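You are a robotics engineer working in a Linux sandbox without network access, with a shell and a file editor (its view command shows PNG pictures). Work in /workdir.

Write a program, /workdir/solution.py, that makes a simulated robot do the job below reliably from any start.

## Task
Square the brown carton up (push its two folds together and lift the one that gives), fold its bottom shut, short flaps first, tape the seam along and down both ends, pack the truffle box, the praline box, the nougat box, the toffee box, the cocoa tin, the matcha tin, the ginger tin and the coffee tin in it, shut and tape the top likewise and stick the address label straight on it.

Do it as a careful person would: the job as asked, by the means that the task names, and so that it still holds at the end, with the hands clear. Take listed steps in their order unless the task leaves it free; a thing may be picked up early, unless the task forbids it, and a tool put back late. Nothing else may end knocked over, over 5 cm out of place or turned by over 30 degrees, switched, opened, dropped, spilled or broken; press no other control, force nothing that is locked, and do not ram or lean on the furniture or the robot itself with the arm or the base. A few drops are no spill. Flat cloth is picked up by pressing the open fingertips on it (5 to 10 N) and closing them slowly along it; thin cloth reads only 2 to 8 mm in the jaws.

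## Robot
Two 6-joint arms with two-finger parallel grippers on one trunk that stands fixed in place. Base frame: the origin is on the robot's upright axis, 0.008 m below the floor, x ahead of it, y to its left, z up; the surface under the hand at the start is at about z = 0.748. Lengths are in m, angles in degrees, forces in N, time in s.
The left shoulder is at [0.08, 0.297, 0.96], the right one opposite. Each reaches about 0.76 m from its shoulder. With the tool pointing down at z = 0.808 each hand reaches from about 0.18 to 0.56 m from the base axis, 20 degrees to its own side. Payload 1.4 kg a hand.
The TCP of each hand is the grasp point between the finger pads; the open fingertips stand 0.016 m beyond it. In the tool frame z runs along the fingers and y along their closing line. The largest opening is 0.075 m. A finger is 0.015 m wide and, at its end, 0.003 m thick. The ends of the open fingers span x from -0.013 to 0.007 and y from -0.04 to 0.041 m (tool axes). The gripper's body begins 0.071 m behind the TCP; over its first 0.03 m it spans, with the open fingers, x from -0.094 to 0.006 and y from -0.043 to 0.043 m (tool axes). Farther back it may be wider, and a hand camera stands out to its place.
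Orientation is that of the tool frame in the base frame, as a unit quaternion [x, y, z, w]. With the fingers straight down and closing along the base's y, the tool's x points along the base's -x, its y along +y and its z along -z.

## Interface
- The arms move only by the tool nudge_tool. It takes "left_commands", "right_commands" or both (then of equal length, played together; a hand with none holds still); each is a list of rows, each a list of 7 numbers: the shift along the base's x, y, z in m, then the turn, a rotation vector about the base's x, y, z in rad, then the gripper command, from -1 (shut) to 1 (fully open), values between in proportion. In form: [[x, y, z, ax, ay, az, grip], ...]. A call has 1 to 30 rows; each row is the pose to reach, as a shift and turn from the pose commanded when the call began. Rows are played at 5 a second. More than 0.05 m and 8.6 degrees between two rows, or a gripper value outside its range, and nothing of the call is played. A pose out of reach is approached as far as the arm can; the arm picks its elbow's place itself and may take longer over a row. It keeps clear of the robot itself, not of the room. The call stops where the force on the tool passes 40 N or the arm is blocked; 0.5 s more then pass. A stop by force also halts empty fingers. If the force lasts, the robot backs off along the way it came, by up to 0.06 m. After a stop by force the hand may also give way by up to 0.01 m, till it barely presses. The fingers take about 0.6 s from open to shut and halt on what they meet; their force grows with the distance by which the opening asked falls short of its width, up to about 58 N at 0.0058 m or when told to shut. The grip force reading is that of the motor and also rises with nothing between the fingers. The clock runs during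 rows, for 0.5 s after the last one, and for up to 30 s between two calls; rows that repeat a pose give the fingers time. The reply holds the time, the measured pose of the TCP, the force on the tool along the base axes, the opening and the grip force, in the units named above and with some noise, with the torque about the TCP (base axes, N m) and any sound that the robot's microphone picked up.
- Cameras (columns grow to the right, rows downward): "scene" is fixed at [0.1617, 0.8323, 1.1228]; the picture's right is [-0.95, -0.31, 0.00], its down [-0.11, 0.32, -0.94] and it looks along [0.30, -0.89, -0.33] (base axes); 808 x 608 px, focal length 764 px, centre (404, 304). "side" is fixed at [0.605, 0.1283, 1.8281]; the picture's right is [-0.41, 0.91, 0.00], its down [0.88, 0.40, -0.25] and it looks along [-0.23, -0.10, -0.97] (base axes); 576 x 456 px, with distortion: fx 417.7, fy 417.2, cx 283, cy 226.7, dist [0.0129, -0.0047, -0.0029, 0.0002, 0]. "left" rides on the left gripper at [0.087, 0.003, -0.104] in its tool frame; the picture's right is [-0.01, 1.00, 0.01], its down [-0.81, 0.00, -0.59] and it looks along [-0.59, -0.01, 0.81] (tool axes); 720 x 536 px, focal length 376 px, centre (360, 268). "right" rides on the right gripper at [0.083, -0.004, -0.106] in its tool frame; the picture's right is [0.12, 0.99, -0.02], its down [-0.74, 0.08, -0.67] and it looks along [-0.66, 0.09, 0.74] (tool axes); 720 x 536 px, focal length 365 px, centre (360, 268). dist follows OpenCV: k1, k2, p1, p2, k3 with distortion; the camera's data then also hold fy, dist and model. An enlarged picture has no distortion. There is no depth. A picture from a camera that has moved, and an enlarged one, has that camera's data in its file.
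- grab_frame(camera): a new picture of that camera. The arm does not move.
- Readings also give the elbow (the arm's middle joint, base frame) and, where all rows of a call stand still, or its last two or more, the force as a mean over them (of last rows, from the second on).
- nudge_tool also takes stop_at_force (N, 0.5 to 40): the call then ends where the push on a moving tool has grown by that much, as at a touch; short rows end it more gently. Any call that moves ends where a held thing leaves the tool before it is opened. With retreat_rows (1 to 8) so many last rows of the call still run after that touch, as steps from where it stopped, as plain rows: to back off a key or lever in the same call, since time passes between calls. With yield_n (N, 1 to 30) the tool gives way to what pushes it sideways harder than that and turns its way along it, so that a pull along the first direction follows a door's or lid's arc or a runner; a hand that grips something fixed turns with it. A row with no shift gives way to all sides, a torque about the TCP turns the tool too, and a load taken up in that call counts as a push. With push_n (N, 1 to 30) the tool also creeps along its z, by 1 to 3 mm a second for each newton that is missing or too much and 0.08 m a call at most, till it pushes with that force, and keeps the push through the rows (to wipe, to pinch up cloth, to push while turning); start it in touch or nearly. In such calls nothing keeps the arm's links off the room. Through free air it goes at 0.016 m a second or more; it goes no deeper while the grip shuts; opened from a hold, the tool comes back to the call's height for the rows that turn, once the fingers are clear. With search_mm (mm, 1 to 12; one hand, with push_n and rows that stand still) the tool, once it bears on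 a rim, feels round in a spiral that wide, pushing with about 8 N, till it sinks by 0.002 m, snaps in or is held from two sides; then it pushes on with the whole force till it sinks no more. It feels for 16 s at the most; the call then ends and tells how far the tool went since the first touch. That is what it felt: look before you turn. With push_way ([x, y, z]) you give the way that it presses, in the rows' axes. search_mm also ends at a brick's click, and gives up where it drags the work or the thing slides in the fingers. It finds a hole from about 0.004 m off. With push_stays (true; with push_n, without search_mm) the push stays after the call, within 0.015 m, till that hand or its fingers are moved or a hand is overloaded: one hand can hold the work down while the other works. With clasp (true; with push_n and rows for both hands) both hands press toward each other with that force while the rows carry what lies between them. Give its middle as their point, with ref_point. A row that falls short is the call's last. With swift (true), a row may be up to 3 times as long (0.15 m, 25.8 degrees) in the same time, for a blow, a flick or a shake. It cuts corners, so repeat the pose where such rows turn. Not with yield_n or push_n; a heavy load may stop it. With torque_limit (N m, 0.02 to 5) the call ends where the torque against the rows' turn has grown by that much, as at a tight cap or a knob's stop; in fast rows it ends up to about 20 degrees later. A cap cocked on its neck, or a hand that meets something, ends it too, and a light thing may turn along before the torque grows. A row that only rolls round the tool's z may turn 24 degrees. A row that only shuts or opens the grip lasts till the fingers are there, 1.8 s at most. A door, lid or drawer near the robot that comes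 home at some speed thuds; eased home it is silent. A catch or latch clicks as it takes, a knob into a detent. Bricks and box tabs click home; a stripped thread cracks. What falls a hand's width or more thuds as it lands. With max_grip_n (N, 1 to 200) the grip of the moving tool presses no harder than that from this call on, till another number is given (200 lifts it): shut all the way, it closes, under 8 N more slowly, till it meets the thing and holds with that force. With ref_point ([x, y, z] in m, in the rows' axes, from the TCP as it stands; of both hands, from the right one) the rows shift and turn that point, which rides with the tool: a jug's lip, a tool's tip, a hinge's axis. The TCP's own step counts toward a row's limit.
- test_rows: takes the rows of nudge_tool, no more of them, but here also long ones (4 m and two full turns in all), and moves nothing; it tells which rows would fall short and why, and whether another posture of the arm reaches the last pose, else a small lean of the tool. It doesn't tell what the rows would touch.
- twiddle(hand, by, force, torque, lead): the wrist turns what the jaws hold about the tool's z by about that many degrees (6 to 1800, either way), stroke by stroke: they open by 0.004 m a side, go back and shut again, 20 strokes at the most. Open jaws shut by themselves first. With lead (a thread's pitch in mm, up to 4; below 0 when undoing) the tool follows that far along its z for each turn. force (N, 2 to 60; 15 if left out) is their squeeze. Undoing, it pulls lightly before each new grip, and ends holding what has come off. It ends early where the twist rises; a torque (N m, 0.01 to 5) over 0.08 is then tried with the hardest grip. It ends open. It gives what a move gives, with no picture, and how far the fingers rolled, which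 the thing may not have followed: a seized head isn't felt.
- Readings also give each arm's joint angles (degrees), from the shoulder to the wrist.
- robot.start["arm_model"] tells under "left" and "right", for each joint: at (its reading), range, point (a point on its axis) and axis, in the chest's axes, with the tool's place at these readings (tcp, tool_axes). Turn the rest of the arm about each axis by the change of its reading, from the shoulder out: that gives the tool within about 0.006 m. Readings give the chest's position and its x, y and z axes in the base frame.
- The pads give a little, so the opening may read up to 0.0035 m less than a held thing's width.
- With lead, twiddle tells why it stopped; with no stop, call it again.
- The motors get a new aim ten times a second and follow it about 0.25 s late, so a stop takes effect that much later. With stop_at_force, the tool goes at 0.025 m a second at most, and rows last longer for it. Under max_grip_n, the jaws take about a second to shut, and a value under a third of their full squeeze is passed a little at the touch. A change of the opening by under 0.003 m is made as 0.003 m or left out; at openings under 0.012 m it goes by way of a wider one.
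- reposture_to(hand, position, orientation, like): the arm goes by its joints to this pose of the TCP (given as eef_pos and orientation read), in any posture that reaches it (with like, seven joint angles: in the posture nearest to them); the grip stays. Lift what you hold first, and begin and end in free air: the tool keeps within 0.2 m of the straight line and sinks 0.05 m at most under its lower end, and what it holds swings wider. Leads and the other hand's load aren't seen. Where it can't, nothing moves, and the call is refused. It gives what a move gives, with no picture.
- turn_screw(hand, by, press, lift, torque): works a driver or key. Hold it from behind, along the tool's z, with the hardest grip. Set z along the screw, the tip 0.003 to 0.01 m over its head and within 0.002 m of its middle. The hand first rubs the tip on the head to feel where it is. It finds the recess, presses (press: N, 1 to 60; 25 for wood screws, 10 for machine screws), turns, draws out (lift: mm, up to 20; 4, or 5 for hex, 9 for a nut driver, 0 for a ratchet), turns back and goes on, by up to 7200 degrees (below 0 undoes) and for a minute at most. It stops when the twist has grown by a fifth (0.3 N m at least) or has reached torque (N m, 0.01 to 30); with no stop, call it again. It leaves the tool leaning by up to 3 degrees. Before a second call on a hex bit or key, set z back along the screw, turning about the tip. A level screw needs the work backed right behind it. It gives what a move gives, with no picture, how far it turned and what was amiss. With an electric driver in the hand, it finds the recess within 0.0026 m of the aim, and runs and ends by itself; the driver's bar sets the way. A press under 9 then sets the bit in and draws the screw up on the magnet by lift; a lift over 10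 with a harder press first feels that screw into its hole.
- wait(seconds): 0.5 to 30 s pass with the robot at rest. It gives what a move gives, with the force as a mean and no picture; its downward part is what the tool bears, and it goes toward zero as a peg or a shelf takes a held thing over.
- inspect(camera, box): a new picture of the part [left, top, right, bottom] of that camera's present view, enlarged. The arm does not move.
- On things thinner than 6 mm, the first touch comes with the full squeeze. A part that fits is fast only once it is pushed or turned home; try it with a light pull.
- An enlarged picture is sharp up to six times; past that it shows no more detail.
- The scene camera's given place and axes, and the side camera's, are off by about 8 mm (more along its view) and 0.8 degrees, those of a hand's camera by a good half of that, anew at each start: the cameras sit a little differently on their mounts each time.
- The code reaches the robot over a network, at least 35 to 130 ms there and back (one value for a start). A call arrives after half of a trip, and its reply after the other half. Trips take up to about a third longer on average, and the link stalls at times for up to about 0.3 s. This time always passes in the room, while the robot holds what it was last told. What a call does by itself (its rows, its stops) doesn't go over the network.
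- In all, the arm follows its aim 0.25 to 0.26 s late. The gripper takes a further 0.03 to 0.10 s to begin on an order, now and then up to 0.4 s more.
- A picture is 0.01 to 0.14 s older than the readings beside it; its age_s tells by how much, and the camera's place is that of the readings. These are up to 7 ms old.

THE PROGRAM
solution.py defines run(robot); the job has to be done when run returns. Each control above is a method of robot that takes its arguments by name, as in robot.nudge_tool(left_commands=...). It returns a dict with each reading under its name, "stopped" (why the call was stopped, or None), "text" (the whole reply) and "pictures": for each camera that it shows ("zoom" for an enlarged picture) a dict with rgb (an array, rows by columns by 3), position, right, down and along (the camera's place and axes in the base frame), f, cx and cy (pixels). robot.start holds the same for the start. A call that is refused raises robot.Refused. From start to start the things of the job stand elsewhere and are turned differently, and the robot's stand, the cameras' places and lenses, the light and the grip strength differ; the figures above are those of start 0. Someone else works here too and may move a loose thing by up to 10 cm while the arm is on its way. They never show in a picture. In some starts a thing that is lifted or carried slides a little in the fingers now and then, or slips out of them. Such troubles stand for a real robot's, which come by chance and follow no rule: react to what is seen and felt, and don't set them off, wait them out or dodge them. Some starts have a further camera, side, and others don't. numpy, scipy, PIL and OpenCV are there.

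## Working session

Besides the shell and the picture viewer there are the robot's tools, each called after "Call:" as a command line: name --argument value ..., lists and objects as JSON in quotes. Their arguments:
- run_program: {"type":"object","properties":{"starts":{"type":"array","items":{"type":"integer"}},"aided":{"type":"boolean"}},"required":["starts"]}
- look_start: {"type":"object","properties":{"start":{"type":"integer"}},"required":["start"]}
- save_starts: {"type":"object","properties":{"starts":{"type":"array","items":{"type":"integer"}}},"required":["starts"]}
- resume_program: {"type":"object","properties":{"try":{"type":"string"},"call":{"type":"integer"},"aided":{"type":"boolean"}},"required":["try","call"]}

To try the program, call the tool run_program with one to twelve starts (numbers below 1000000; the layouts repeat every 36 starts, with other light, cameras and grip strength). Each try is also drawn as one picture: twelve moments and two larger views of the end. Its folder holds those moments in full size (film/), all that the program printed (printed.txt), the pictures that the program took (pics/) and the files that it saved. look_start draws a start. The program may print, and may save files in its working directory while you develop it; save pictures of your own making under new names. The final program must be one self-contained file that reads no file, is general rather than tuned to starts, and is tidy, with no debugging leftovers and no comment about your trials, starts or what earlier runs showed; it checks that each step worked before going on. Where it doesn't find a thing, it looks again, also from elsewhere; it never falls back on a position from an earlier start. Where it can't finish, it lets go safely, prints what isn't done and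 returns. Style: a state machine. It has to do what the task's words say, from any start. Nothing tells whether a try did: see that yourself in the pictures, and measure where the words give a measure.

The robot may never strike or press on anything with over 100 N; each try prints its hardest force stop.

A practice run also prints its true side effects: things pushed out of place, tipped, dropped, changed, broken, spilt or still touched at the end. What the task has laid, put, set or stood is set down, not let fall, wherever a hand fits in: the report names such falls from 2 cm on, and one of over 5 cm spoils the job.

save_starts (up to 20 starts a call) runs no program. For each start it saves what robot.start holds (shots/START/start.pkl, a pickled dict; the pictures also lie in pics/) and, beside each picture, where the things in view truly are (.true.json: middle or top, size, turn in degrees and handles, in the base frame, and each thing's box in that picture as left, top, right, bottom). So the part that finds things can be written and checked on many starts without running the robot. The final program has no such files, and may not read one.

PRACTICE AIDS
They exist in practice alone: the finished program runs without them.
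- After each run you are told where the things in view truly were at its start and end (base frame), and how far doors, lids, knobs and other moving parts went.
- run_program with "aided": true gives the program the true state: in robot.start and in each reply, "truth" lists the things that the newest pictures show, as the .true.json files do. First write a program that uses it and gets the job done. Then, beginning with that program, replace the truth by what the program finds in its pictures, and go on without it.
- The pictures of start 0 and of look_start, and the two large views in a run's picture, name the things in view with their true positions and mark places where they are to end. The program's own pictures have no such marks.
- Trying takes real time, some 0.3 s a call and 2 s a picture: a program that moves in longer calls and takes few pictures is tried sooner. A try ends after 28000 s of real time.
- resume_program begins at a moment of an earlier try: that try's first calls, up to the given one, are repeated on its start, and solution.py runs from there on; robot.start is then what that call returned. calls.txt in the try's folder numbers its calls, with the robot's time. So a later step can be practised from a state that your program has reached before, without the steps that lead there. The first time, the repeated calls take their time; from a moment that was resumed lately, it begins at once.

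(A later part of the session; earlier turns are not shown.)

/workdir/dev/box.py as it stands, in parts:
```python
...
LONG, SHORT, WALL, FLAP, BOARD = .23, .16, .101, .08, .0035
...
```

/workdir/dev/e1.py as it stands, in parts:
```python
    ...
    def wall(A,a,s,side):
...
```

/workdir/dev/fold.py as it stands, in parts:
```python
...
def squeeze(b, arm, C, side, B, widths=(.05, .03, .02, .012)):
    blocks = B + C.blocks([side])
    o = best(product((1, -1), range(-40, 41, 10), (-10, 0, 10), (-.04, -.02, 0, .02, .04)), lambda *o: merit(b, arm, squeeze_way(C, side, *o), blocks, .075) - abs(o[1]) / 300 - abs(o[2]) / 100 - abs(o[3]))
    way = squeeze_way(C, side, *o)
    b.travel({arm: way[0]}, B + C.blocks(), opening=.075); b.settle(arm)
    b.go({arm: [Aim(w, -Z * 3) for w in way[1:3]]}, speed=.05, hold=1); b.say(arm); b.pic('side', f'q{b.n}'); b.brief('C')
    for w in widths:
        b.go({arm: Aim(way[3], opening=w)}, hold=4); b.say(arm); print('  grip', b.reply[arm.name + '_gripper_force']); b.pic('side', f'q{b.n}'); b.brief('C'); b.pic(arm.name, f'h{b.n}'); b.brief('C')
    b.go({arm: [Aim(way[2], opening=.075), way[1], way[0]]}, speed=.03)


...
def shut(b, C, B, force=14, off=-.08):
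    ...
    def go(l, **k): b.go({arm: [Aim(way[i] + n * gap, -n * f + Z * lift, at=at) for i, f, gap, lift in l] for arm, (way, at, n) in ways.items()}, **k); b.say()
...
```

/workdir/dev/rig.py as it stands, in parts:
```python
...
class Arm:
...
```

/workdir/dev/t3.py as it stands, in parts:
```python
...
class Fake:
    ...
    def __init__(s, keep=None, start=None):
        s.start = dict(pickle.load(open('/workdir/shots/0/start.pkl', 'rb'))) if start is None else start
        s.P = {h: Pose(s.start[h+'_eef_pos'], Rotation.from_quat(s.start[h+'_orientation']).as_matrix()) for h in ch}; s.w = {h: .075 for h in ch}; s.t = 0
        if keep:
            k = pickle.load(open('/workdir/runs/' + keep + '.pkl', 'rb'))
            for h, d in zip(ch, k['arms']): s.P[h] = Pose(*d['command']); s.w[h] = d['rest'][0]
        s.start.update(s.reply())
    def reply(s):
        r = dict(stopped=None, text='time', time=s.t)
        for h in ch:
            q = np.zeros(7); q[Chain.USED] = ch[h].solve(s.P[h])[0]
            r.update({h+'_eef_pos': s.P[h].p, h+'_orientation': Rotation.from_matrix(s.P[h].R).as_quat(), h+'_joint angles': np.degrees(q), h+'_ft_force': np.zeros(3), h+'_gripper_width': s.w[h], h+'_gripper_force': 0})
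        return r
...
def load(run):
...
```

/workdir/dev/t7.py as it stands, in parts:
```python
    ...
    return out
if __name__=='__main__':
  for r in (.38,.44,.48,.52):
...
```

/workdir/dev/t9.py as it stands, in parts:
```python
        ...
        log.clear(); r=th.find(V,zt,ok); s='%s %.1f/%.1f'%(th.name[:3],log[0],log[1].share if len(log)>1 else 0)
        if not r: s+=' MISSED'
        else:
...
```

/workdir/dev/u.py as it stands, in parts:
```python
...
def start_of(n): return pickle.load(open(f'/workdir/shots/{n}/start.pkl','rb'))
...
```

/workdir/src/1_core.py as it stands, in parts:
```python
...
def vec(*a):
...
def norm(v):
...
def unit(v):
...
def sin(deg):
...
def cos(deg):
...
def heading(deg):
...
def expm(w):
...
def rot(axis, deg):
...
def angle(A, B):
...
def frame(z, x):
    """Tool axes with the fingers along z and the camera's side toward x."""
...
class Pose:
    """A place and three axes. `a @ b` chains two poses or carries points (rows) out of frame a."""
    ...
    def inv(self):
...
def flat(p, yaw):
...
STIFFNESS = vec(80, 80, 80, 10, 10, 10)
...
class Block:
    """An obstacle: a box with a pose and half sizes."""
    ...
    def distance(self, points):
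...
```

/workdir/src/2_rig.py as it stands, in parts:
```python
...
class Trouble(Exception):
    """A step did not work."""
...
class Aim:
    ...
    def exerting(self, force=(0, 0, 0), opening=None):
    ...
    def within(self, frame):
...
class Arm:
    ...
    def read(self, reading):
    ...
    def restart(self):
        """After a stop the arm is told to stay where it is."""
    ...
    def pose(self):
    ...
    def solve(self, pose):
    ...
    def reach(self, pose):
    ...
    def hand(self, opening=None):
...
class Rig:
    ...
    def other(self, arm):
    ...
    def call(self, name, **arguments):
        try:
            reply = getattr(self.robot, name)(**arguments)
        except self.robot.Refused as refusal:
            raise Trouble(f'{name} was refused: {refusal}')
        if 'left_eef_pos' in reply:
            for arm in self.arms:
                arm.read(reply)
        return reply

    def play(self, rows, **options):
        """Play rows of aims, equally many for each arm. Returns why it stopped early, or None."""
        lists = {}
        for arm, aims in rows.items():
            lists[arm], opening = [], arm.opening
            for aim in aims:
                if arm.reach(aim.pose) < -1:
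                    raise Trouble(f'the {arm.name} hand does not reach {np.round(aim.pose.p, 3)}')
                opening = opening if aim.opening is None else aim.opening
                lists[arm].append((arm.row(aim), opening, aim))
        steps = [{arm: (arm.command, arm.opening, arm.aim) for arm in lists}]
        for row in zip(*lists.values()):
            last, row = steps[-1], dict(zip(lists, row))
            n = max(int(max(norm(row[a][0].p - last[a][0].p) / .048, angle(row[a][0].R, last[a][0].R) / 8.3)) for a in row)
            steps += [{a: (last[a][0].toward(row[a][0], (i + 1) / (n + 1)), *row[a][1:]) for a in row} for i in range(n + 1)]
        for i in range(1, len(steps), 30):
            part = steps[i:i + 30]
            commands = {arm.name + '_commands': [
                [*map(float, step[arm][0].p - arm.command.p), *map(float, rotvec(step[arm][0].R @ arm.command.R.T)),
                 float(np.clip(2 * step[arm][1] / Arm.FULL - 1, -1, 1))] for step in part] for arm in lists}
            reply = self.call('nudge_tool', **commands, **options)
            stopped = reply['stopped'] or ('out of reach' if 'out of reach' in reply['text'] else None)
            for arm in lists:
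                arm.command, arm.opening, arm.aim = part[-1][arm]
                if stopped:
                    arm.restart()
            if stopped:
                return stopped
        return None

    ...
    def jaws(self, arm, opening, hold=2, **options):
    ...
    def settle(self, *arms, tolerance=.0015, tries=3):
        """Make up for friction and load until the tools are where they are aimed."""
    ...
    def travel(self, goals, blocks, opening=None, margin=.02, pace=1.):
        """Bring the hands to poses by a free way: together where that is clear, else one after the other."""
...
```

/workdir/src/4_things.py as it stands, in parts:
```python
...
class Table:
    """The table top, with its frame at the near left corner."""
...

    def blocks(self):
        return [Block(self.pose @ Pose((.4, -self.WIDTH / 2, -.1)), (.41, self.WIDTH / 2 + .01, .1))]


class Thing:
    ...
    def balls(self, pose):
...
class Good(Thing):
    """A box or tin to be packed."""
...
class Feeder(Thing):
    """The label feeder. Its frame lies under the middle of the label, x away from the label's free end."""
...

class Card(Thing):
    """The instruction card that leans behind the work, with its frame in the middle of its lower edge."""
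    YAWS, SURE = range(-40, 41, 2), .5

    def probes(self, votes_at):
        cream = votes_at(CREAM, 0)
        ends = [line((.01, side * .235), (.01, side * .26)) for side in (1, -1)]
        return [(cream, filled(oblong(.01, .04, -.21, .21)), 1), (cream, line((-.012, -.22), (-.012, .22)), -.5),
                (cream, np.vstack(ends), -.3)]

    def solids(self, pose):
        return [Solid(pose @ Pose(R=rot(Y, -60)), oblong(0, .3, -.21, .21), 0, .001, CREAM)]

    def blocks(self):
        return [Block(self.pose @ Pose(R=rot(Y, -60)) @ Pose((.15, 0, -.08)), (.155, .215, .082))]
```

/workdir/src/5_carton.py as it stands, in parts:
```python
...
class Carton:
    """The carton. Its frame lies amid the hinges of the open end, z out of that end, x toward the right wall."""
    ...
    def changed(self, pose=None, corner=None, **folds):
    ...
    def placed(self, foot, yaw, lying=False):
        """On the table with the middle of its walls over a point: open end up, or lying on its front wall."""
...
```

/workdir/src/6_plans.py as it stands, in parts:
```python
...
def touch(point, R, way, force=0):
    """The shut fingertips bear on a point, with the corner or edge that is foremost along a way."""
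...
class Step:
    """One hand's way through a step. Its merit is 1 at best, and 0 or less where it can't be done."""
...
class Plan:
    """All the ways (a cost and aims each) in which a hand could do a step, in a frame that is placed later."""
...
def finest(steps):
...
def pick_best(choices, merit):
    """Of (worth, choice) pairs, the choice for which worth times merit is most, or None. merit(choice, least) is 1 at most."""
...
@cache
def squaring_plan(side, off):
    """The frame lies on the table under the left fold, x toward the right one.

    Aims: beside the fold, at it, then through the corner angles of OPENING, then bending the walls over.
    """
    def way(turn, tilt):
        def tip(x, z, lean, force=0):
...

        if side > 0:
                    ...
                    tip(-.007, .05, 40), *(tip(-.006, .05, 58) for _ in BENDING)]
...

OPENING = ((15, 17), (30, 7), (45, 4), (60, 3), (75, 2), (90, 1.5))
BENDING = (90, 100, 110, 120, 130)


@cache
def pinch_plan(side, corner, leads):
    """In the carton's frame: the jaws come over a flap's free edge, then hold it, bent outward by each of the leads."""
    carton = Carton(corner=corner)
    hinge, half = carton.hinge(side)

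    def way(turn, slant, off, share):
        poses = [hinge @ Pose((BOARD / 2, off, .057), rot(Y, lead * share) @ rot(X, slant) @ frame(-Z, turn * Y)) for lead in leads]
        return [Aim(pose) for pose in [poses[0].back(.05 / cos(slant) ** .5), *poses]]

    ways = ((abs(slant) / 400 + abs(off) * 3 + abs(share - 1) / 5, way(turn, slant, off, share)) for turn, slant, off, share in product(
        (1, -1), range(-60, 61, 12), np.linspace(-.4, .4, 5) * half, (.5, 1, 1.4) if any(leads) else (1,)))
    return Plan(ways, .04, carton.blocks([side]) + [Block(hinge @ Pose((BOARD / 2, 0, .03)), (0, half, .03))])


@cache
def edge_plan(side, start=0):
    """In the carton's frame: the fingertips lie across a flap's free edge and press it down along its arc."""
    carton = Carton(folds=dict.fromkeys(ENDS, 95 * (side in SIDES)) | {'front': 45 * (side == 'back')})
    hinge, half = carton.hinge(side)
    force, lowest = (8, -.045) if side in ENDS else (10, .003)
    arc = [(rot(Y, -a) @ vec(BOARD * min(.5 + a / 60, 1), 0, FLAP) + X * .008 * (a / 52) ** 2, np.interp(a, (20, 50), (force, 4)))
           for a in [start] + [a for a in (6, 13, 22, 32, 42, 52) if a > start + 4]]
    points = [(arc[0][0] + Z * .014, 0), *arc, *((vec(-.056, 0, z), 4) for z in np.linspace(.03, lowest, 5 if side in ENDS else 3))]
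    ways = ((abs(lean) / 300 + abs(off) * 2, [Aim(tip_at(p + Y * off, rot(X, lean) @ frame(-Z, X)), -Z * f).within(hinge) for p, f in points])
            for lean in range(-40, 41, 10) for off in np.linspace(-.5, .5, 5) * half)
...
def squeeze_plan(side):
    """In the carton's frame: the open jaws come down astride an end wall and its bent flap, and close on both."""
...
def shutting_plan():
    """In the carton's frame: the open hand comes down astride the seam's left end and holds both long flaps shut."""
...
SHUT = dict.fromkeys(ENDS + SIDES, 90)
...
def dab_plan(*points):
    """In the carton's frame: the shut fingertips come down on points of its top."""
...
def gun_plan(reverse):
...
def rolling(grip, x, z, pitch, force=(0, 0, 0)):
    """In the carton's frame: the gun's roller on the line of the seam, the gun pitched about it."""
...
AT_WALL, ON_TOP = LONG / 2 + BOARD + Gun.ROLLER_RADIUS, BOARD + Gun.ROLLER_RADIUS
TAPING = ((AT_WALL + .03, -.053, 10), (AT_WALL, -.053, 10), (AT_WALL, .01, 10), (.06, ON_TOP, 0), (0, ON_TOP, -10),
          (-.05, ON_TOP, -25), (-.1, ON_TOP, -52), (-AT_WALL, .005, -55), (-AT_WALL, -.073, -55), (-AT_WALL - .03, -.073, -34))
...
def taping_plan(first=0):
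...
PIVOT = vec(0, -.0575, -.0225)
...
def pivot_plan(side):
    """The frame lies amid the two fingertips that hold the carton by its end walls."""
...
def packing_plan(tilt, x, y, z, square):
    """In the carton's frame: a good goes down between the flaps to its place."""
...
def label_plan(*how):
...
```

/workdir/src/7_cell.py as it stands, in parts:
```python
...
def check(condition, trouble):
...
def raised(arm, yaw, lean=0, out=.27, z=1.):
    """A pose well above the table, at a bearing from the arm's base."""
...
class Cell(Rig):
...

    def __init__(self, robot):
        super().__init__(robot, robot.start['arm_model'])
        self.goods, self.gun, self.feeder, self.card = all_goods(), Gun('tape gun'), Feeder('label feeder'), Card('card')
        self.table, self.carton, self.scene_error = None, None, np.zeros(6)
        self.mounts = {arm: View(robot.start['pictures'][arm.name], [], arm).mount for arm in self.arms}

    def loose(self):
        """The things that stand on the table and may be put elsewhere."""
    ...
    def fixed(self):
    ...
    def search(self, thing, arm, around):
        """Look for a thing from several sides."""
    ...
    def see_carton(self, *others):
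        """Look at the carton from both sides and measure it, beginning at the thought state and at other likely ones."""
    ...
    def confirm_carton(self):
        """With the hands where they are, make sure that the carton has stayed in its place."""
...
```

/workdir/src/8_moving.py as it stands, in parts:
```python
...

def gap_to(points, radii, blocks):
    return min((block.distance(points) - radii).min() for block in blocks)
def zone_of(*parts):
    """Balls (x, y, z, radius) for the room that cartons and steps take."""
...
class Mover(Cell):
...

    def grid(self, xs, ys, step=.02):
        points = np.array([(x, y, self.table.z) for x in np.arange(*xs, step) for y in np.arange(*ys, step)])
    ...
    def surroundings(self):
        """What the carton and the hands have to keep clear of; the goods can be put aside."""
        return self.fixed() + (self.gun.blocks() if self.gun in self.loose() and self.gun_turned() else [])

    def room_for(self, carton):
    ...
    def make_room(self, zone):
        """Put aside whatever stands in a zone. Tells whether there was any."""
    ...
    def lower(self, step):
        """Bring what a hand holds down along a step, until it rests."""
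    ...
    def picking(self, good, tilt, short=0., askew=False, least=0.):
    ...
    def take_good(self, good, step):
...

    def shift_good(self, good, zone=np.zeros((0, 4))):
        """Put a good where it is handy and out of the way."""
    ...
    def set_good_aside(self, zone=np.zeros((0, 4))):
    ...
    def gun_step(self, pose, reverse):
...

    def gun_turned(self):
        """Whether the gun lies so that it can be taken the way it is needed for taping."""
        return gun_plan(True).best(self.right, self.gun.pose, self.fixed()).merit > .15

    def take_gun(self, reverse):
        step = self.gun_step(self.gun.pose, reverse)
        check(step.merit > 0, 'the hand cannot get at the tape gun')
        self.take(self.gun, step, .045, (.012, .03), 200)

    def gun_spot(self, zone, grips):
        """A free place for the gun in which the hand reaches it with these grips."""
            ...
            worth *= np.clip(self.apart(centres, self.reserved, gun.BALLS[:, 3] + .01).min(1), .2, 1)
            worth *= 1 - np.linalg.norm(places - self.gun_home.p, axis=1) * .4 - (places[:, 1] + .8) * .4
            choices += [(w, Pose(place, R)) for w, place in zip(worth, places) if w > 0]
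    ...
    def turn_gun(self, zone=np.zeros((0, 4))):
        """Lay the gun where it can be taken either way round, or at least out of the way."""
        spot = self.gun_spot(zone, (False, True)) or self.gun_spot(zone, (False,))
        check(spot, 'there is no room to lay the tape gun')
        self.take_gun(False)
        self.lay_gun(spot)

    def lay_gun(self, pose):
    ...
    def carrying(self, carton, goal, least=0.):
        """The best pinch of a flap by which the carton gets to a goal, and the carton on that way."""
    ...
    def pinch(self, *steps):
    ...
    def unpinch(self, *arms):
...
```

```bash
cd /workdir; python3 - <<'E'
s=open('src/8_moving.py').read()
s=s.replace("if self.gun in self.loose() and self.gun_turned() else","if self.gun_turned and not self.right.held else")
s=s.replace('''    def gun_turned(self):
        """Whether the gun lies so that it can be taken the way it is needed for taping."""
        return gun_plan(True).best(self.right, self.gun.pose, self.fixed()).merit > .15

''','')
s=s.replace('''        spot = self.gun_spot(zone, (False, True)) or self.gun_spot(zone, (False,))
        check(spot, 'there is no room to lay the tape gun')
        self.take_gun(False)
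        self.lay_gun(spot)
''','''        turned = self.gun_spot(zone, (False, True))
        spot = turned or self.gun_spot(zone, (False,))
        check(spot, 'there is no room to lay the tape gun')
        self.take_gun(False)
        self.lay_gun(spot)
        self.gun_turned = bool(turned)
''')
s=s.replace('''        self.take(self.gun, step, .045, (.012, .03), 200)
''','''        self.take(self.gun, step, .045, (.012, .03), 200)
        self.gun_home = self.gun_home or self.gun.pose
''').replace("places - self.gun_home.p","places - gun.pose.p")
s=s.replace('''    def grid(self''','''    def __init__(self, robot):
        super().__init__(robot)
        self.gun_home, self.gun_turned, self.reserved = None, False, NOWHERE

    def grid(self''').replace("zone=np.zeros((0, 4))","zone=NOWHERE").replace("def gap_to(","NOWHERE = np.zeros((0, 4))\n\n\ndef gap_to(")
open('src/8_moving.py','w').write(s)
s=open('src/6_plans.py').read()
a=s.index("@cache\ndef squaring_plan"); b=s.index("@cache\ndef pinch_plan")
s=s[:a]+'''OPENING = ((15, 17), (30, 7), (45, 4), (60, 3), (75, 2), (90, 1.5))
BENDING = (90, 100, 110, 120, 130)


@cache
def squaring_plan(side, off, start):
    """The frame lies on the table under the left fold, x toward the right one.

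    The aims: over the table, beside the fold, pushing it, through the corner angles of OPENING, then those of BENDING.
    """
    angles = [(start, np.interp(start, *zip(*OPENING)))] + [(max(a, start), force) for a, force in OPENING]

    def way(turn, tilt):
        def tip(x, z, lean, force=0):
            return touch(vec(x, off, z), rot(X, tilt) @ rot(Y, -side * lean) @ frame(-Z, turn * Y), -Z).exerting(X * side * force)

        if side > 0:
            opening = [tip(-.004 - BOARD * sin(a), .0015, np.interp(a, (30, 75), (24, 34)), force) for a, force in angles]
            bending = [tip(-.007, .05, 40)] + [tip(-.006, .05, 58)] * len(BENDING)
        else:
            opening = [tip(LONG + .004 + SHORT * cos(a), .003 + SHORT * sin(a) - max(a - 45, 0) / 4500, 24, force) for a, force in angles]
            bending = [tip(LONG + (.007 - .05 * cos(a)) / sin(a) + .135 * cos(a), .135 * sin(a), 24) for a in (90, *BENDING)]
        beside = opening[0].exerting() + -X * side * .012
        return [beside + Z * .02, beside, *opening, *bending]

    return Plan((abs(tilt) / 25, way(turn, tilt)) for turn in (1, -1) for tilt in range(-30, 31, 10))


'''+s[b:]
open('src/6_plans.py','w').write(s)
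s=open('src/4_things.py').read()
s=s.replace('''    def blocks(self):
        return [Block(self.pose @ Pose((.4, -self.WIDTH / 2, -.1)),''','''    def blocks(self, sunk=0):
        return [Block(self.pose @ Pose((.4, -self.WIDTH / 2, -.1 - sunk)),''')
open('src/4_things.py','w').write(s)
E
cat > src/90_work.py <<'E'


# ---------------------------------------------------------------- working on the carton

FLOOR = BOARD - WALL
PLACES = [(Box, x, y, FLOOR) for x in (-.03, .03) for y in (.02, -.02)] + [(Tin, x, 0, FLOOR) for x in (-.03, .03)] + [
    (Tin, 0, y, FLOOR + Good.HEIGHT) for y in (.03, -.03)]
TILTS = (0, 10, -10, 20, -20)


class Worker(Mover):
    """Squares, folds, tapes, tips, packs and labels."""

    # where the work is done

    def either(self, plan, carton, least=0.):
        return finest(plan.best(arm, carton.pose, self.surroundings(), None, least) for arm in self.arms)

    def fit_for_shutting(self, carton, least=0.):
        """How well the hands can fold and tape a carton that stands like this."""
        blocks, merit = self.surroundings(), self.room_for(carton)
        steps = [lambda: taping_plan().best(self.right, carton.pose, self.fixed(), None, least),
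                 lambda: shutting_plan().best(self.left, carton.pose, blocks, None, least)]
        steps += [lambda plan=plan: self.either(plan, carton, least) for plan in [*map(edge_plan, ENDS + SIDES), *map(squeeze_plan, ENDS)]]
        for step in steps:
            if merit > least:
                merit = min(merit, step().merit)
        return merit

    def packing(self, carton, place, tilt, least=0.):
        return packing_plan(tilt, *place[1:], place[0] is Box).best(self.left, carton.pose, self.surroundings(), None, least)

    def fit_for_packing(self, carton, least=0.):
        merit = self.room_for(carton)
        for place in PLACES[::-1]:
            if merit > least:
                merit = min(merit, finest(self.packing(carton, place, tilt, least / 1.6) for tilt in TILTS).merit * 1.6)
        return merit

    def work_place(self, carton, packing):
        """The best place for the carton to be shut in, or packed in."""
        fitness, yaws = (self.fit_for_packing, range(-160, -79, 10)) if packing else (self.fit_for_shutting, range(-60, -11, 6))
        model, choices = carton.changed(None, 90, **dict.fromkeys(carton.folds, 0)), []
        others = np.vstack([self.gun.balls(self.gun.pose)[::4, :3]] + [good.pose.p for good in self.goods if not good.packed])
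        for foot, yaw in product(self.grid((.28, .58), (-.2, .3 if packing else .14)), yaws):
            crowd = (Block(flat(foot, yaw), (LONG / 2, SHORT / 2, 1)).distance(others) < .05).sum()
            choices.append((1 - .06 * crowd, (foot, yaw)))
        place = pick_best(choices, lambda place, least: fitness(model.placed(*place), least))
        check(place, 'there is no place to work on the carton')
        return model.placed(*place)

    # squaring

    def squaring(self, base, blocks):
        options = [[squaring_plan(arm.side, off, max(2, round(self.carton.corner) * (self.carton.corner > 6))).best(
            arm, base, self.table.blocks(.011) + blocks[1:]) for arm in self.arms] for off in (0, -.02, .02, -.035, .035)]
        return max(options, key=lambda steps: round(min(step.merit for step in steps) * 4))

    def open_up(self, harder):
        """Push the two folds together, lift the right one, and bend the walls over so that they stay up."""
        carton, (left, right) = self.carton, self.arms
        fold = carton.pose @ (vec(-LONG / 2, 0, -WALL / 2) - heading(carton.corner) * SHORT / 2)
        base = flat((*fold[:2], self.table.z), carton.pose.yaw)
        if min(step.merit for step in self.squaring(base, self.blocks(carton))) < .45:
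            steps = self.squaring(base, self.fixed())
            check(min(step.merit for step in steps) > 0, 'the hands do not reach the folds')
            if self.make_room(zone_of(*steps)):
                return
        steps = self.squaring(base, self.blocks(carton))
        check(min(step.merit for step in steps) > 0, 'the hands cannot get at the folds')
        self.approach(*steps, opening=0)
        self.confirm_carton()
        ways = {step.arm: step.aims for step in steps}
        if carton.corner < 6:
            self.go({arm: (way[1] + Z * (self.table.z - (way[1].pose @ way[1].at)[2] - .004)).exerting(-Z * 4)
                     for arm, way in ways.items()}, speed=.03, hold=2)
            ways = {arm: [aim + Z * ((arm.pose @ arm.aim.at)[2] - self.table.z) for aim in way] for arm, way in ways.items()}
        self.go({arm: way[1] for arm, way in ways.items()}, speed=.03, hold=1)
        self.settle(left, right, tolerance=.0005)
        self.go({arm: [way[2].exerting(), *(aim.exerting(aim.force * harder) for aim in way[2:4])] for arm, way in ways.items()},
                speed=.03, hold=1)
        self.go({arm: way[4:6] for arm, way in ways.items()}, speed=.04, hold=1)
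        if norm(left.lag()) + norm(right.lag()) > .03:
            self.go({arm: [aim.exerting(aim.force / 4) for aim in way[4:0:-1]] for arm, way in ways.items()}, speed=.05)
            raise Trouble('the folds did not give')
        self.go({arm: way[6:] for arm, way in ways.items()}, speed=.045, hold=3)
        along = base.R[:, 0]
        self.go({right: [*ways[right][:-len(BENDING) - 1:-1], ways[right][-len(BENDING)] + along * .1]}, speed=.04)
        self.go({left: left.aim.pose.back(.03), right: right.aim + Z * .05})
        self.carton = carton.changed(None, 80).placed(base.p + along * (LONG / 2 + .06), carton.pose.yaw, True)
        self.likely = [carton, carton.changed(None, 35).placed(base.p + along * .18, carton.pose.yaw, True)]

    def true_up(self):
        """Hold the standing tube by both long flaps and shear it past square."""
        carton, blocks, best = self.carton, self.blocks(self.carton), [Step(), Step()]
        over = np.interp(carton.corner, (80, 85, 95, 110), (148, 140, 62, 45))
        corners = [carton.corner, *np.linspace(carton.corner, over, 5)]
        for (holder, mover), (held, moved) in product((self.arms, self.arms[::-1]), (SIDES, SIDES[::-1])):
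            shifts = [carton.pose.R @ (heading(corner) - heading(carton.corner)) * SHORT * (1 if moved == 'back' else -1) for corner in corners]
            hold = pinch_plan(held, round(carton.corner), (0,)).best(holder, carton.pose, blocks)
            if hold.merit > best[1].merit:
                move = pinch_plan(moved, round(carton.corner), (0,) * 5).best(mover, [carton.pose + k for k in shifts], blocks, hold.swept)
                move.merit = min(move.merit, hold.merit)
                best = max(best, [hold, move], key=lambda steps: steps[1].merit)
        hold, move = best
        check(move.merit > 0, 'the hands cannot take both long flaps')
        self.pinch(hold, move)
        self.go({move.arm: move.aims[2:]}, speed=.08, hold=2)
        square = move.aims[1] + carton.pose.R @ (heading(90) - heading(carton.corner)) * SHORT * np.sign(
            (carton.pose.inv() @ move.aims[1].pose.p)[1])
        self.go({move.arm: [*move.aims[-2:2:-1], square]}, speed=.06, hold=2)
        self.carton = carton.changed(carton.pose + (square.pose.p - move.aims[1].pose.p) / 2, 90)
        self.unpinch(hold.arm, move.arm)

    # folding

    def bend(self, side):
        """Press a flap down by its free edge."""
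        carton = self.carton
        step = self.either(edge_plan(side, round(carton.folds[side])), carton)
        check(step.merit > 0, f'the hands cannot get at the {side} flap')
        arm, (above, first, *way) = step.arm, step.aims
        self.approach(step, opening=0)
        self.confirm_carton()
        self.go({arm: first.exerting(-Z * 2)}, speed=.03, hold=1)
        self.carton, self.likely = carton.changed(**{side: 65 if side in ENDS else 45}), [carton, carton.changed(**{side: 25})]
        jammed = False
        for i, aim in enumerate(way):
            lag = arm.lag()
            jammed = lag[2] < -.016 and i < len(way) - 3
            if jammed:
                break
            lag[2] *= i > 2
            arm.bias += .8 * (arm.solve(arm.aim.pose + lag)[0] - arm.solve(arm.aim.pose)[0])
            self.go({arm: aim}, speed=.05, hold=1)
        arm.bias = np.zeros(6)
        self.go({arm: [arm.aim.exerting(), arm.aim.exerting() + Z * (above.pose.p[2] - arm.aim.pose.p[2])]}, speed=.045)
        return not jammed

    def crease(self, side, opening):
        """Squeeze a short flap against its wall, so that it stays down."""
        step = self.either(squeeze_plan(side), self.carton)
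        check(step.merit > 0, f'the hands cannot get at the {side} flap')
        arm, aims = step.arm, step.aims
        self.approach(step, opening=Arm.FULL)
        self.confirm_carton()
        self.go({arm: aims[1:3]}, speed=.05, hold=1)
        check(norm(arm.lag()) < .02, f'the jaws do not get over the {side} wall')
        for width in (.05, .03, opening, opening):
            self.go({arm: aims[3].exerting(opening=width)}, hold=3, max_grip_n=200)
        self.go({arm: [aim.exerting(opening=Arm.FULL) for aim in aims[2::-1]]}, speed=.035)
        self.carton, self.likely = self.carton.changed(**{side: 93}), [self.carton]

    # taping

    def roll_tape(self):
        """With the gun in the right hand: hold the long flaps shut and tape up one end, along the seam and down the other."""
        carton, (left, right) = self.carton, self.arms
        blocks, grip = self.blocks(carton), right.grip

        def roll(x, z, pitch, force=(0, 0, 0)):
            stopped = self.go({right: rolling(grip, x, z - .003, pitch, force).within(carton.pose)}, speed=.04, hold=1)
            check(not stopped, f'the tape gun was stopped: {stopped}')

        def round_corner(pitch, *points):
            for x, z in points:
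                roll(x, z, pitch)
            self.settle(right)

        def swept(part):
            return Step(1, right, [rolling(grip, *k).within(carton.pose) for k in part], right.hand()).swept

        hold = shutting_plan().best(left, carton.pose, blocks, swept(TAPING[:4]))
        steady = dab_plan((-.01, .06)).best(left, carton.pose, blocks, swept(TAPING[3:]))
        check(min(hold.merit, steady.merit) > 0, 'the left hand cannot hold the flaps down')
        self.move(right, rolling(grip, *TAPING[0]).within(carton.pose).pose)
        right.busy = True
        self.approach(hold, opening=Arm.FULL)
        self.confirm_carton()
        self.go({left: hold.aims[1:]}, speed=.04, hold=2)
        check(left.lag()[2] > -.012, 'the long flaps do not shut')
        self.carton, self.likely = carton.changed(**SHUT), [carton]
        round_corner(10, (AT_WALL + .007, -.05))
        for z in (-.05, -.035, -.02, -.004):
            roll(AT_WALL, z, 10, -X * 5)
        round_corner(10, (AT_WALL, -.004), (AT_WALL - .001, .01), (.12, ON_TOP + .003), (.104, ON_TOP + .002))
        roll(.104, ON_TOP, 10, -Z * 5)
        roll(*TAPING[3], -Z * 6)
        self.go({left: [left.aim.exerting(), left.aim.exerting() + Z * .03]})
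        self.dab(steady.aims[0], 16)
        for point in TAPING[4:7]:
            roll(*point, -Z * 6)
        round_corner(-55, (-.1, ON_TOP), (-.12, ON_TOP + .002), (-AT_WALL - .001, .008), (-AT_WALL - .002, -.008))
        for z in (-.008, -.025, -.04, -.055, -.07):
            roll(-AT_WALL, z, -55, X * 6)
        for pitch in (-46, -40, -34):
            roll(-AT_WALL, -.07, pitch, X * 6)
        roll(-AT_WALL - .03, -.07, -34)
        self.go({left: [left.aim.exerting(), left.aim.exerting() + Z * .03]})
        self.move(left, raised(left, 45))
        right.busy = False

    def dab(self, aim, force):
        """The left fingertips come down on a point and press."""
        self.travel({self.left: aim.pose + Z * .015}, self.blocks(), 0, .012)
        self.settle(self.left)
        self.go({self.left: [aim.exerting(-Z * 2), aim.exerting(-Z * force)]}, speed=.04, hold=2)

    # turning the carton over

    def tipping(self, start, goal, least=0.):
        """Both hands' steps to lift the carton by two points off its middle and lay it on its side."""
        first, last = start.pose @ PIVOT, goal.pose @ vec(0, -PIVOT[1], -WALL - PIVOT[2])
        tall, ahead = math.hypot(SHORT / 2 + BOARD - PIVOT[1], WALL + FLAP + PIVOT[2]), -goal.pose.R[:, 2]
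        foot = vec(*last[:2], self.table.z) - ahead * tall * .45
        points = [first, vec(*first[:2], self.table.z + tall + .004), foot + Z * (tall + .01)]
        points += [foot + tall * (Z * cos(a) + ahead * sin(a)) - Z * .004 for a in (5, 15, 27)] + [last - Z * .003]
        frames = [flat(point, (goal if i > 1 else start).pose.yaw) for i, point in enumerate(points)]
        return [pivot_plan(arm.side).best(arm, frames, self.surroundings(), None, least) for arm in self.arms]

    def tip_over(self, target):
        """Lay the carton, which stands on its open flaps, on its side with those toward the robot."""
        start, model = self.carton, Carton(closed=True)

        def merit(choice, least):
            goal = model.placed(*choice, True)
            value = self.room_for(goal)
            if value > least:
                value = min(value, *(step.merit for step in self.tipping(start, goal, least)))
            if value > least:
                value = min(value, max(self.carrying(goal, target, least)[0].merit,
                                       .7 * self.carrying(goal, model.placed(goal.foot + goal.pose.R[:, 2] * .04, choice[1]), least)[0].merit))
            return value

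        choices = [(1 - norm(foot - start.foot) * 2 - abs(turn) / 250, (foot + heading(start.pose.yaw + turn + 90) * .04, start.pose.yaw + turn))
                   for foot in self.grid((.3, .6), (-.2, .2), .03) for turn in range(-75, 16, 15)]
        choice = pick_best(choices, merit)
        check(choice, 'there is no room to turn the carton over')
        goal = model.placed(*choice, True)
        steps = self.tipping(start, goal)
        self.make_room(zone_of(goal, start.placed((start.foot + goal.foot) / 2, (start.pose.yaw + choice[1]) / 2)))
        inward = {step.arm: [step.arm.side * (goal if i > 1 else start).pose.R[:, 0] for i in range(7)] for step in steps}
        self.approach(*(Step(1, step.arm, [step.aims[0] + inward[step.arm][0] * -.02]) for step in steps), opening=0)
        self.confirm_carton()
        self.go({step.arm: [step.aims[0], step.aims[0].exerting(inward[step.arm][0] * 8)] for step in steps}, speed=.04, hold=2)
        self.carton, self.likely = goal, [start]
        self.go({step.arm: [aim.exerting(way * 8 + Z * .45) for aim, way in zip(step.aims, inward[step.arm])] for step in steps},
                speed=.05, spin=15, hold=2)
        self.go({step.arm: [step.aims[-1], step.aims[-1] + inward[step.arm][-1] * -.025] for step in steps}, speed=.04)

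    # packing

    def stow(self, good, place, tilt):
        """Put a good in its place in the carton. A box is then pushed against the long wall."""
        arm, carton = self.left, self.carton
        step = self.packing(carton, place, tilt)
        self.take_good(good, self.picking(good, tilt))
        self.approach(step)
        self.confirm_carton()
        self.lower(step)
        self.release(arm, arm.width + .012)
        good.packed, there = True, step.aims[-1]
        self.go({arm: there + Z * .028}, speed=.06)
        if isinstance(good, Box):
            across = carton.pose.R[:, 1] * place[2]
            self.go({arm: [(there + Z * .028).exerting(opening=0), there + (Z * .028 - across * 1.8)]}, speed=.06, hold=1)
            self.go({arm: [there + (Z * .003 - across * 1.8), there + (Z * .003 - across)]}, speed=.05, hold=1)
            self.settle(arm, tries=1)
            self.play({arm: [arm.aim.exerting(opening=opening) for opening in (.015, .03, .045, .055, .062, .062, .062, .05)]})
        self.go({arm: step.aims[-2::-1]})

    # labelling

    def labelling(self):
        """The steps that take the label, lay it on a long flap and press it down."""
        blocks, best = self.surroundings(), (0, None, None, None, None)
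        for how in product(range(-60, 61, 15), (25, 35, 45), (1, -1)):
            worth = 1 - abs(how[0]) / 300 - how[1] / 200
            take = label_plan(*how).best(self.right, self.feeder.pose + Z * (Feeder.HEIGHT + .002), self.blocks(), None, best[0] / worth)
            for y, yaw in product((-.042, .042), (180, 0)):
                if take.merit * worth > best[0]:
                    place = flat((0, y, BOARD + .006), yaw)
                    lay = label_plan(*how).best(self.right, self.carton.pose @ place, blocks + self.carton.blocks(SIDES), None, best[0] / worth)
                    points = [tuple((place @ (X * s))[:2].round(3)) for s in (.035, 0, -.035)]
                    if lay.merit > 0:
                        first = dab_plan(points[0]).best(self.left, self.carton.pose, blocks, lay.swept)
                        best = max(best, (worth * min(take.merit, lay.merit, first.merit), take, lay, first, place), key=lambda k: k[0])
        check(best[0] > 0, 'the hands cannot bring the label to the carton')
        return best[1:]

    def stick_label(self):
        left, right = self.arms
        take, lay, press, place = self.labelling()
        along = (self.carton.pose @ place).R[:, 0]
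        self.approach(take, opening=.025)
        slip = self.confirm(self.feeder, right)
        near, there, off = (aim.within(slip) for aim in take.aims)
        self.go({right: [near, there]}, speed=.04, hold=1)
        self.settle(right)
        self.jaws(right, 0, hold=4, max_grip_n=200)
        self.go({right: [off, off + Z * .03]}, speed=.04, hold=1)
        right.held, right.grip = Label('label'), (self.feeder.pose + Z * Feeder.HEIGHT).inv() @ there.pose
        down = lay.aims[1]
        self.move(right, down.pose + Z * .06)
        right.busy = True
        self.settle(right)
        self.go({right: [down + (Z * h + along * (.086 - math.sqrt(.086 ** 2 - h * h))) for h in (.04, .02, 0)]}, speed=.03, hold=1)
        self.settle(right)
        right.held = None
        self.dab(press.aims[0], 8)
        self.go({right: (down + -Z * .002).exerting(opening=.012)}, hold=3)
        away = -unit(down.pose.R[:, 2] * (1, 1, 0))
        self.go({right: [down + (away * .015 - Z * .003), down + away * .04, down + (away * .05 + Z * .04)]}, speed=.03)
        left.busy, right.busy = True, False
        self.move(right, raised(right, -35))
        for back in (.035, .07):
            self.go({left: [left.aim.exerting(), left.aim.exerting() + Z * .015]})
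            self.dab(press.aims[0] + -along * back, 8)
        self.go({left: [left.aim.exerting(), left.aim.exerting() + Z * .03]})
        left.busy = False
E
cat > src/91_job.py <<'E'


# ---------------------------------------------------------------- the job

class Job(Worker):
    """The state machine. Each state does one step, or finds it done, and names the next state."""
    STEPS = ('squaring the carton', 'folding its bottom', 'taping its bottom', 'packing the goods', 'folding its top',
             'taping its top', 'putting the tape gun back', 'sticking the label on')

    def __init__(self, robot):
        super().__init__(robot)
        self.state, self.done, self.visits, self.failures = 'survey', 0, Counter(), Counter()
        self.likely, self.creased, self.jams, self.place = [], set(), 0, None

    def observe(self):
        likely, self.likely = self.likely, []
        return self.see_carton(*likely)

    def choose_place(self, packing):
        self.place = self.work_place(Carton(closed=packing or self.carton.closed), packing)
        self.reserved = zone_of(self.place) if packing else zone_of(self.place, taping_plan().best(self.right, self.place.pose, self.fixed()))

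    def survey(self):
        views = self.calibrate()
        missing = [thing for thing in [self.card, self.feeder, self.gun, *self.goods] if not self.find(thing, views)]
        for thing in missing:
            arm = self.left if isinstance(thing, Good) else self.right
            if thing is not self.card:
                self.search(thing, arm, self.carton.foot + vec(.05, arm.side * .33, 0))
        self.choose_place(False)
        return 'square'

    def square(self):
        carton = self.observe()
        if not carton.lying or carton.corner > 62:
            return 'stand'
        self.open_up(1 + .25 * min(self.failures['square', 0], 2))
        return 'square'

    def stand(self):
        """Bring the carton upright and square to where it can be shut."""
        carton = self.carton
        if carton.lying and carton.corner < 62:
            return 'square'
        if carton.lying or self.fit_for_shutting(carton) < .5 * self.fit_for_shutting(self.place):
            self.carry_toward(self.place)
        elif abs(carton.corner - 90) > 5:
            self.true_up()
        else:
            self.done, self.creased, self.jams = max(self.done, 1), set(), 0
            return 'fold'
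        self.observe()
        return 'stand'

    def fold(self):
        carton = self.carton
        if carton.lying:
            return 'stand'
        standing = [side for side, fold in carton.folds.items() if fold < (45 if side in ENDS else 32)]
        fresh = [side for side in ENDS if side not in self.creased and side not in standing]
        if standing and standing[0] in ENDS:
            self.bend(standing[0])
        elif fresh:
            self.crease(fresh[0], .012 if carton.closed or self.jams else .017)
            self.creased.add(fresh[0])
        elif not standing:
            self.done = 5 if carton.closed else 2
            return 'tape'
        elif not self.bend(standing[0]):
            self.creased, self.jams = set(), self.jams + 1
        self.observe()
        return 'fold'

    def tape(self):
        if not self.right.held:
            self.make_room(zone_of(taping_plan().best(self.right, self.carton.pose, self.fixed())))
            if self.gun_step(self.gun.pose, True).merit <= 0:
                self.turn_gun()
            self.take_gun(True)
        self.roll_tape()
        carton = self.observe()
        check(min(carton.folds[side] for side in SIDES) > 78, 'the tape does not hold the flaps')
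        self.done = 6 if carton.closed else 3
        return 'lay_gun_down'

    def lay_gun_down(self):
        if self.right.held:
            self.lay_gun(self.gun.pose)
        return 'return_gun' if self.carton.closed else 'turn_over'

    def turn_over(self):
        self.choose_place(True)
        if not self.observe().closed:
            self.tip_over(self.place)
            check(self.observe().closed, 'the carton did not turn over')
        return 'set_up'

    def set_up(self):
        """Bring the carton, open end up, to where it can be packed."""
        if not self.carton.lying and self.fit_for_packing(self.carton) > .65 * self.fit_for_packing(self.place):
            return 'pack'
        self.carry_toward(self.place)
        self.observe()
        return 'set_up'

    def pack(self):
        waiting = [good for good in self.goods if not good.packed]
        if not waiting:
            self.done = 4
            self.observe()
            self.choose_place(False)
            return 'stand'
        place = PLACES[-len(waiting)]
        goods = sorted((good for good in waiting if isinstance(good, place[0])), key=lambda good: norm(good.pose.p - self.left.chain.base))
        merits = {tilt: self.packing(self.carton, place, tilt).merit for tilt in TILTS}
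        if max(merits.values()) <= 0:
            return 'set_up'
        choices = [(merit, (good, tilt)) for tilt, merit in merits.items() if merit > .6 * max(merits.values()) for good in goods]
        choice = pick_best(choices, lambda choice, least: self.picking(*choice, least=max(least, .3)).merit)
        if choice:
            self.stow(choice[0], place, choice[1])
        else:
            self.shift_good(goods[0])
        return 'pack'

    def return_gun(self):
        if norm(self.gun.pose.p - self.gun_home.p) > .025 or angle(self.gun.pose.R, self.gun_home.R) > 12:
            self.take_gun(False)
            self.lay_gun(self.gun_home)
            self.confirm(self.gun, self.right)
        self.done = 7
        return 'label'

    def label(self):
        self.observe()
        self.stick_label()
        self.done = 8
        return 'clear_hands'

    def clear_hands(self):
        self.travel({arm: raised(arm, arm.side * 30) for arm in self.arms}, self.blocks(), Arm.FULL)
        return None

    def recover(self):
        """Take all force off, let go of what is not carried, and draw back."""
        for arm in self.arms:
            arm.restart()
            arm.busy = False
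            if arm.held and arm.width < .01:
                arm.held = None
            self.go({arm: arm.aim.exerting(opening=None if arm.held else min(arm.width + .02, Arm.FULL))}, hold=2)
            if arm.reach(arm.pose.back(.02) + Z * .03) > 0:
                self.go({arm: arm.pose.back(.02) + Z * .03}, speed=.06)
        if self.left.held:
            self.set_good_aside()
        if self.place:
            self.observe()

    def step(self):
        key = self.state, self.done
        self.visits[key] += 1
        try:
            self.state = getattr(self, self.state)()
        except Trouble as trouble:
            print(f'{self.state}: {trouble}')
            self.failures[key] += 1
            self.recover()
        check(self.failures[key] < 6 and self.visits[key] < 30, 'no headway')

    def run(self):
        try:
            while self.state:
                self.step()
        except Trouble as trouble:
            print(f'Stopped in the state {self.state}: {trouble}')
        if self.done < len(self.STEPS):
            print('Not done:', ', '.join(self.STEPS[self.done:]))


def run(robot):
    Job(robot).run()
E
python3 - <<'E'
s=open('/workdir/src/4_things.py').read()
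s=s.replace('''class Card(Thing):''','''class Label(Thing):
    """The address label as it hangs from the jaws."""
    WEIGHT, BALANCE = 0, vec(0, 0, 0)
    BALLS = np.array([(x, y, z, .014) for x, z in ((0, -.005), (.035, -.02)) for y in (-.02, .02)])


class Card(Thing):''')
open('/workdir/src/4_things.py','w').write(s)
E
cat > dev/dry.py <<'E'
"""Dry run: ideal robot, beliefs are true."""
from u import *
import u, traceback
class Fake:
    class Refused(Exception): pass
    def __init__(s,n):
        s.start=dict(start_of(n)); s.t=0
        s.P={h:Pose(s.start[h+'_eef_pos'],Rotation.from_quat(s.start[h+'_orientation']).as_matrix()) for h in ('left','right')}; s.w={h:.075 for h in s.P}
    def nudge_tool(s,**k):
        r=dict(stopped=None,text='')
        for h in s.P:
            if h+'_commands' in k:
                c=k[h+'_commands'][-1]; n=len(k[h+'_commands'])
                s.P[h]=Pose(s.P[h].p+c[:3],expm(c[3:6])@s.P[h].R); s.w[h]=(c[6]+1)/2*.075
            r.update({h+'_eef_pos':s.P[h].p,h+'_orientation':Rotation.from_matrix(s.P[h].R).as_quat(),h+'_ft_force':np.zeros(3),h+'_gripper_width':max(s.w[h],s.job.want.get(h,0)),h+'_gripper_force':0})
        s.t+=n*.2+.7
        return r
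STIFFNESS[:]=1e6
class Dry(Job):
    def __init__(s,n,lay):
        s.want={}; f=Fake(n); f.job=s; super().__init__(f); s.lay=lay; s.out=[]
    def calibrate(s):
        L=s.lay; s.table=Table.__new__(Table); s.table.pose=flat(*L['table']); s.table.z=L['carton'][2]
        s.carton=Carton(corner=2).placed(L['carton'][:3],L['carton'][3],True)
    def find(s,t,views): t.pose=flat((*s.lay[t.name.replace('tape ','').replace('label ','')][0][:2],s.table.z),s.lay[t.name.replace('tape ','').replace('label ','')][1]); return True
    def look(s,arm=None): s.robot.t+=2
    def fit_carton(s,views,guess): return (.9 if guess is s.carton else .5),guess
    def confirm(s,t,arm):
        if t is not s.feeder and s.state!='return_gun' or t is s.gun and norm(t.pose.p-s.gun_home.p)>.01: s.want[arm.name]=.046 if isinstance(t,Good) else .02
        return Pose()
    def release(s,arm,o): s.want.pop(arm.name,0); super().release(arm,o)
    def approach(s,*steps,**k):
        s.low=min([s.low]+[st.merit for st in steps]); super().approach(*steps,**k)
    def shift_good(s,g,*a): s.out.append('g'); super().shift_good(g,*a)
    def turn_gun(s,*a): super().turn_gun(*a); s.out.append('GUN%d(%.2f,%.2f,%.0f)'%(s.gun_turned,*s.gun.pose.p[:2],s.gun.pose.yaw))
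    def choose_place(s,p): super().choose_place(p); s.out.append('P(%.2f,%.2f,%.0f)'%(*s.place.pose.p[:2],s.place.pose.yaw))
    def carry_toward(s,t): super().carry_toward(t); s.out.append('C(%.2f,%.2f,%.0f)'%(*s.carton.pose.p[:2],s.carton.pose.yaw))
def dry(n,lay,tb=False):
    j=Dry(n%100,lay); t0=time.time(); last=None
    try:
        while j.state:
            if j.state!=last: j.low=1; t1=time.time(); last=j.state; k=0
            j.state=getattr(j,j.state)(); k+=1
            check(k<25,'loop')
            if j.state!=last: j.out.append('%s:%.1f'%(last,j.low)+('/%.0fs'%(time.time()-t1) if time.time()-t1>3 else ''))
        r='ok'
    except Trouble as e:
        r='FAIL %s: %s @%s'%(j.state,e,[f.name for f in traceback.extract_tb(e.__traceback__)][2:-1])
    print(n,r,'cpu %.0f sim %.0f'%(time.time()-t0,j.robot.t),' '.join(j.out),flush=True)
    return j
LAY=pickle.load(open('/workdir/dev/layouts.pkl','rb'))
if __name__=='__main__':
    for n in map(int,sys.argv[1:]) if sys.argv[1:] else LAY: dry(n,LAY[n])
E
cd dev; sed -i "s/        if not r: s+=' MISSED'/        if not r: s+=' MISSED'; lay[n][th.name]=(T[th.name].p,T[th.name].yaw)/" t9.py; python3 t9.py | grep -o "^[0-9]* \|[a-z]* [0-9./]* MISSED" | tr '\n' ' '; timeout 400 python3 dry.py 4 7
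```

```text
1  2  4  7  9  10  11  13  tof 1.0/0.2 MISSED 14  15  16  17  4 FAIL stand: the hands cannot carry the carton from where it is @['carry_toward', 'carry_toward'] cpu 8 sim 75 P(0.38,-0.12,-60) survey:1.0 g square:0.9
7 FAIL tape: the left hand cannot hold the flaps down @['roll_tape'] cpu 25 sim 398 P(0.38,-0.08,-54) survey:1.0 g square:0.8 g C(0.38,-0.08,-54) stand:0.1/5s fold:0.9/8s GUN1(0.26,-0.73,20)
```

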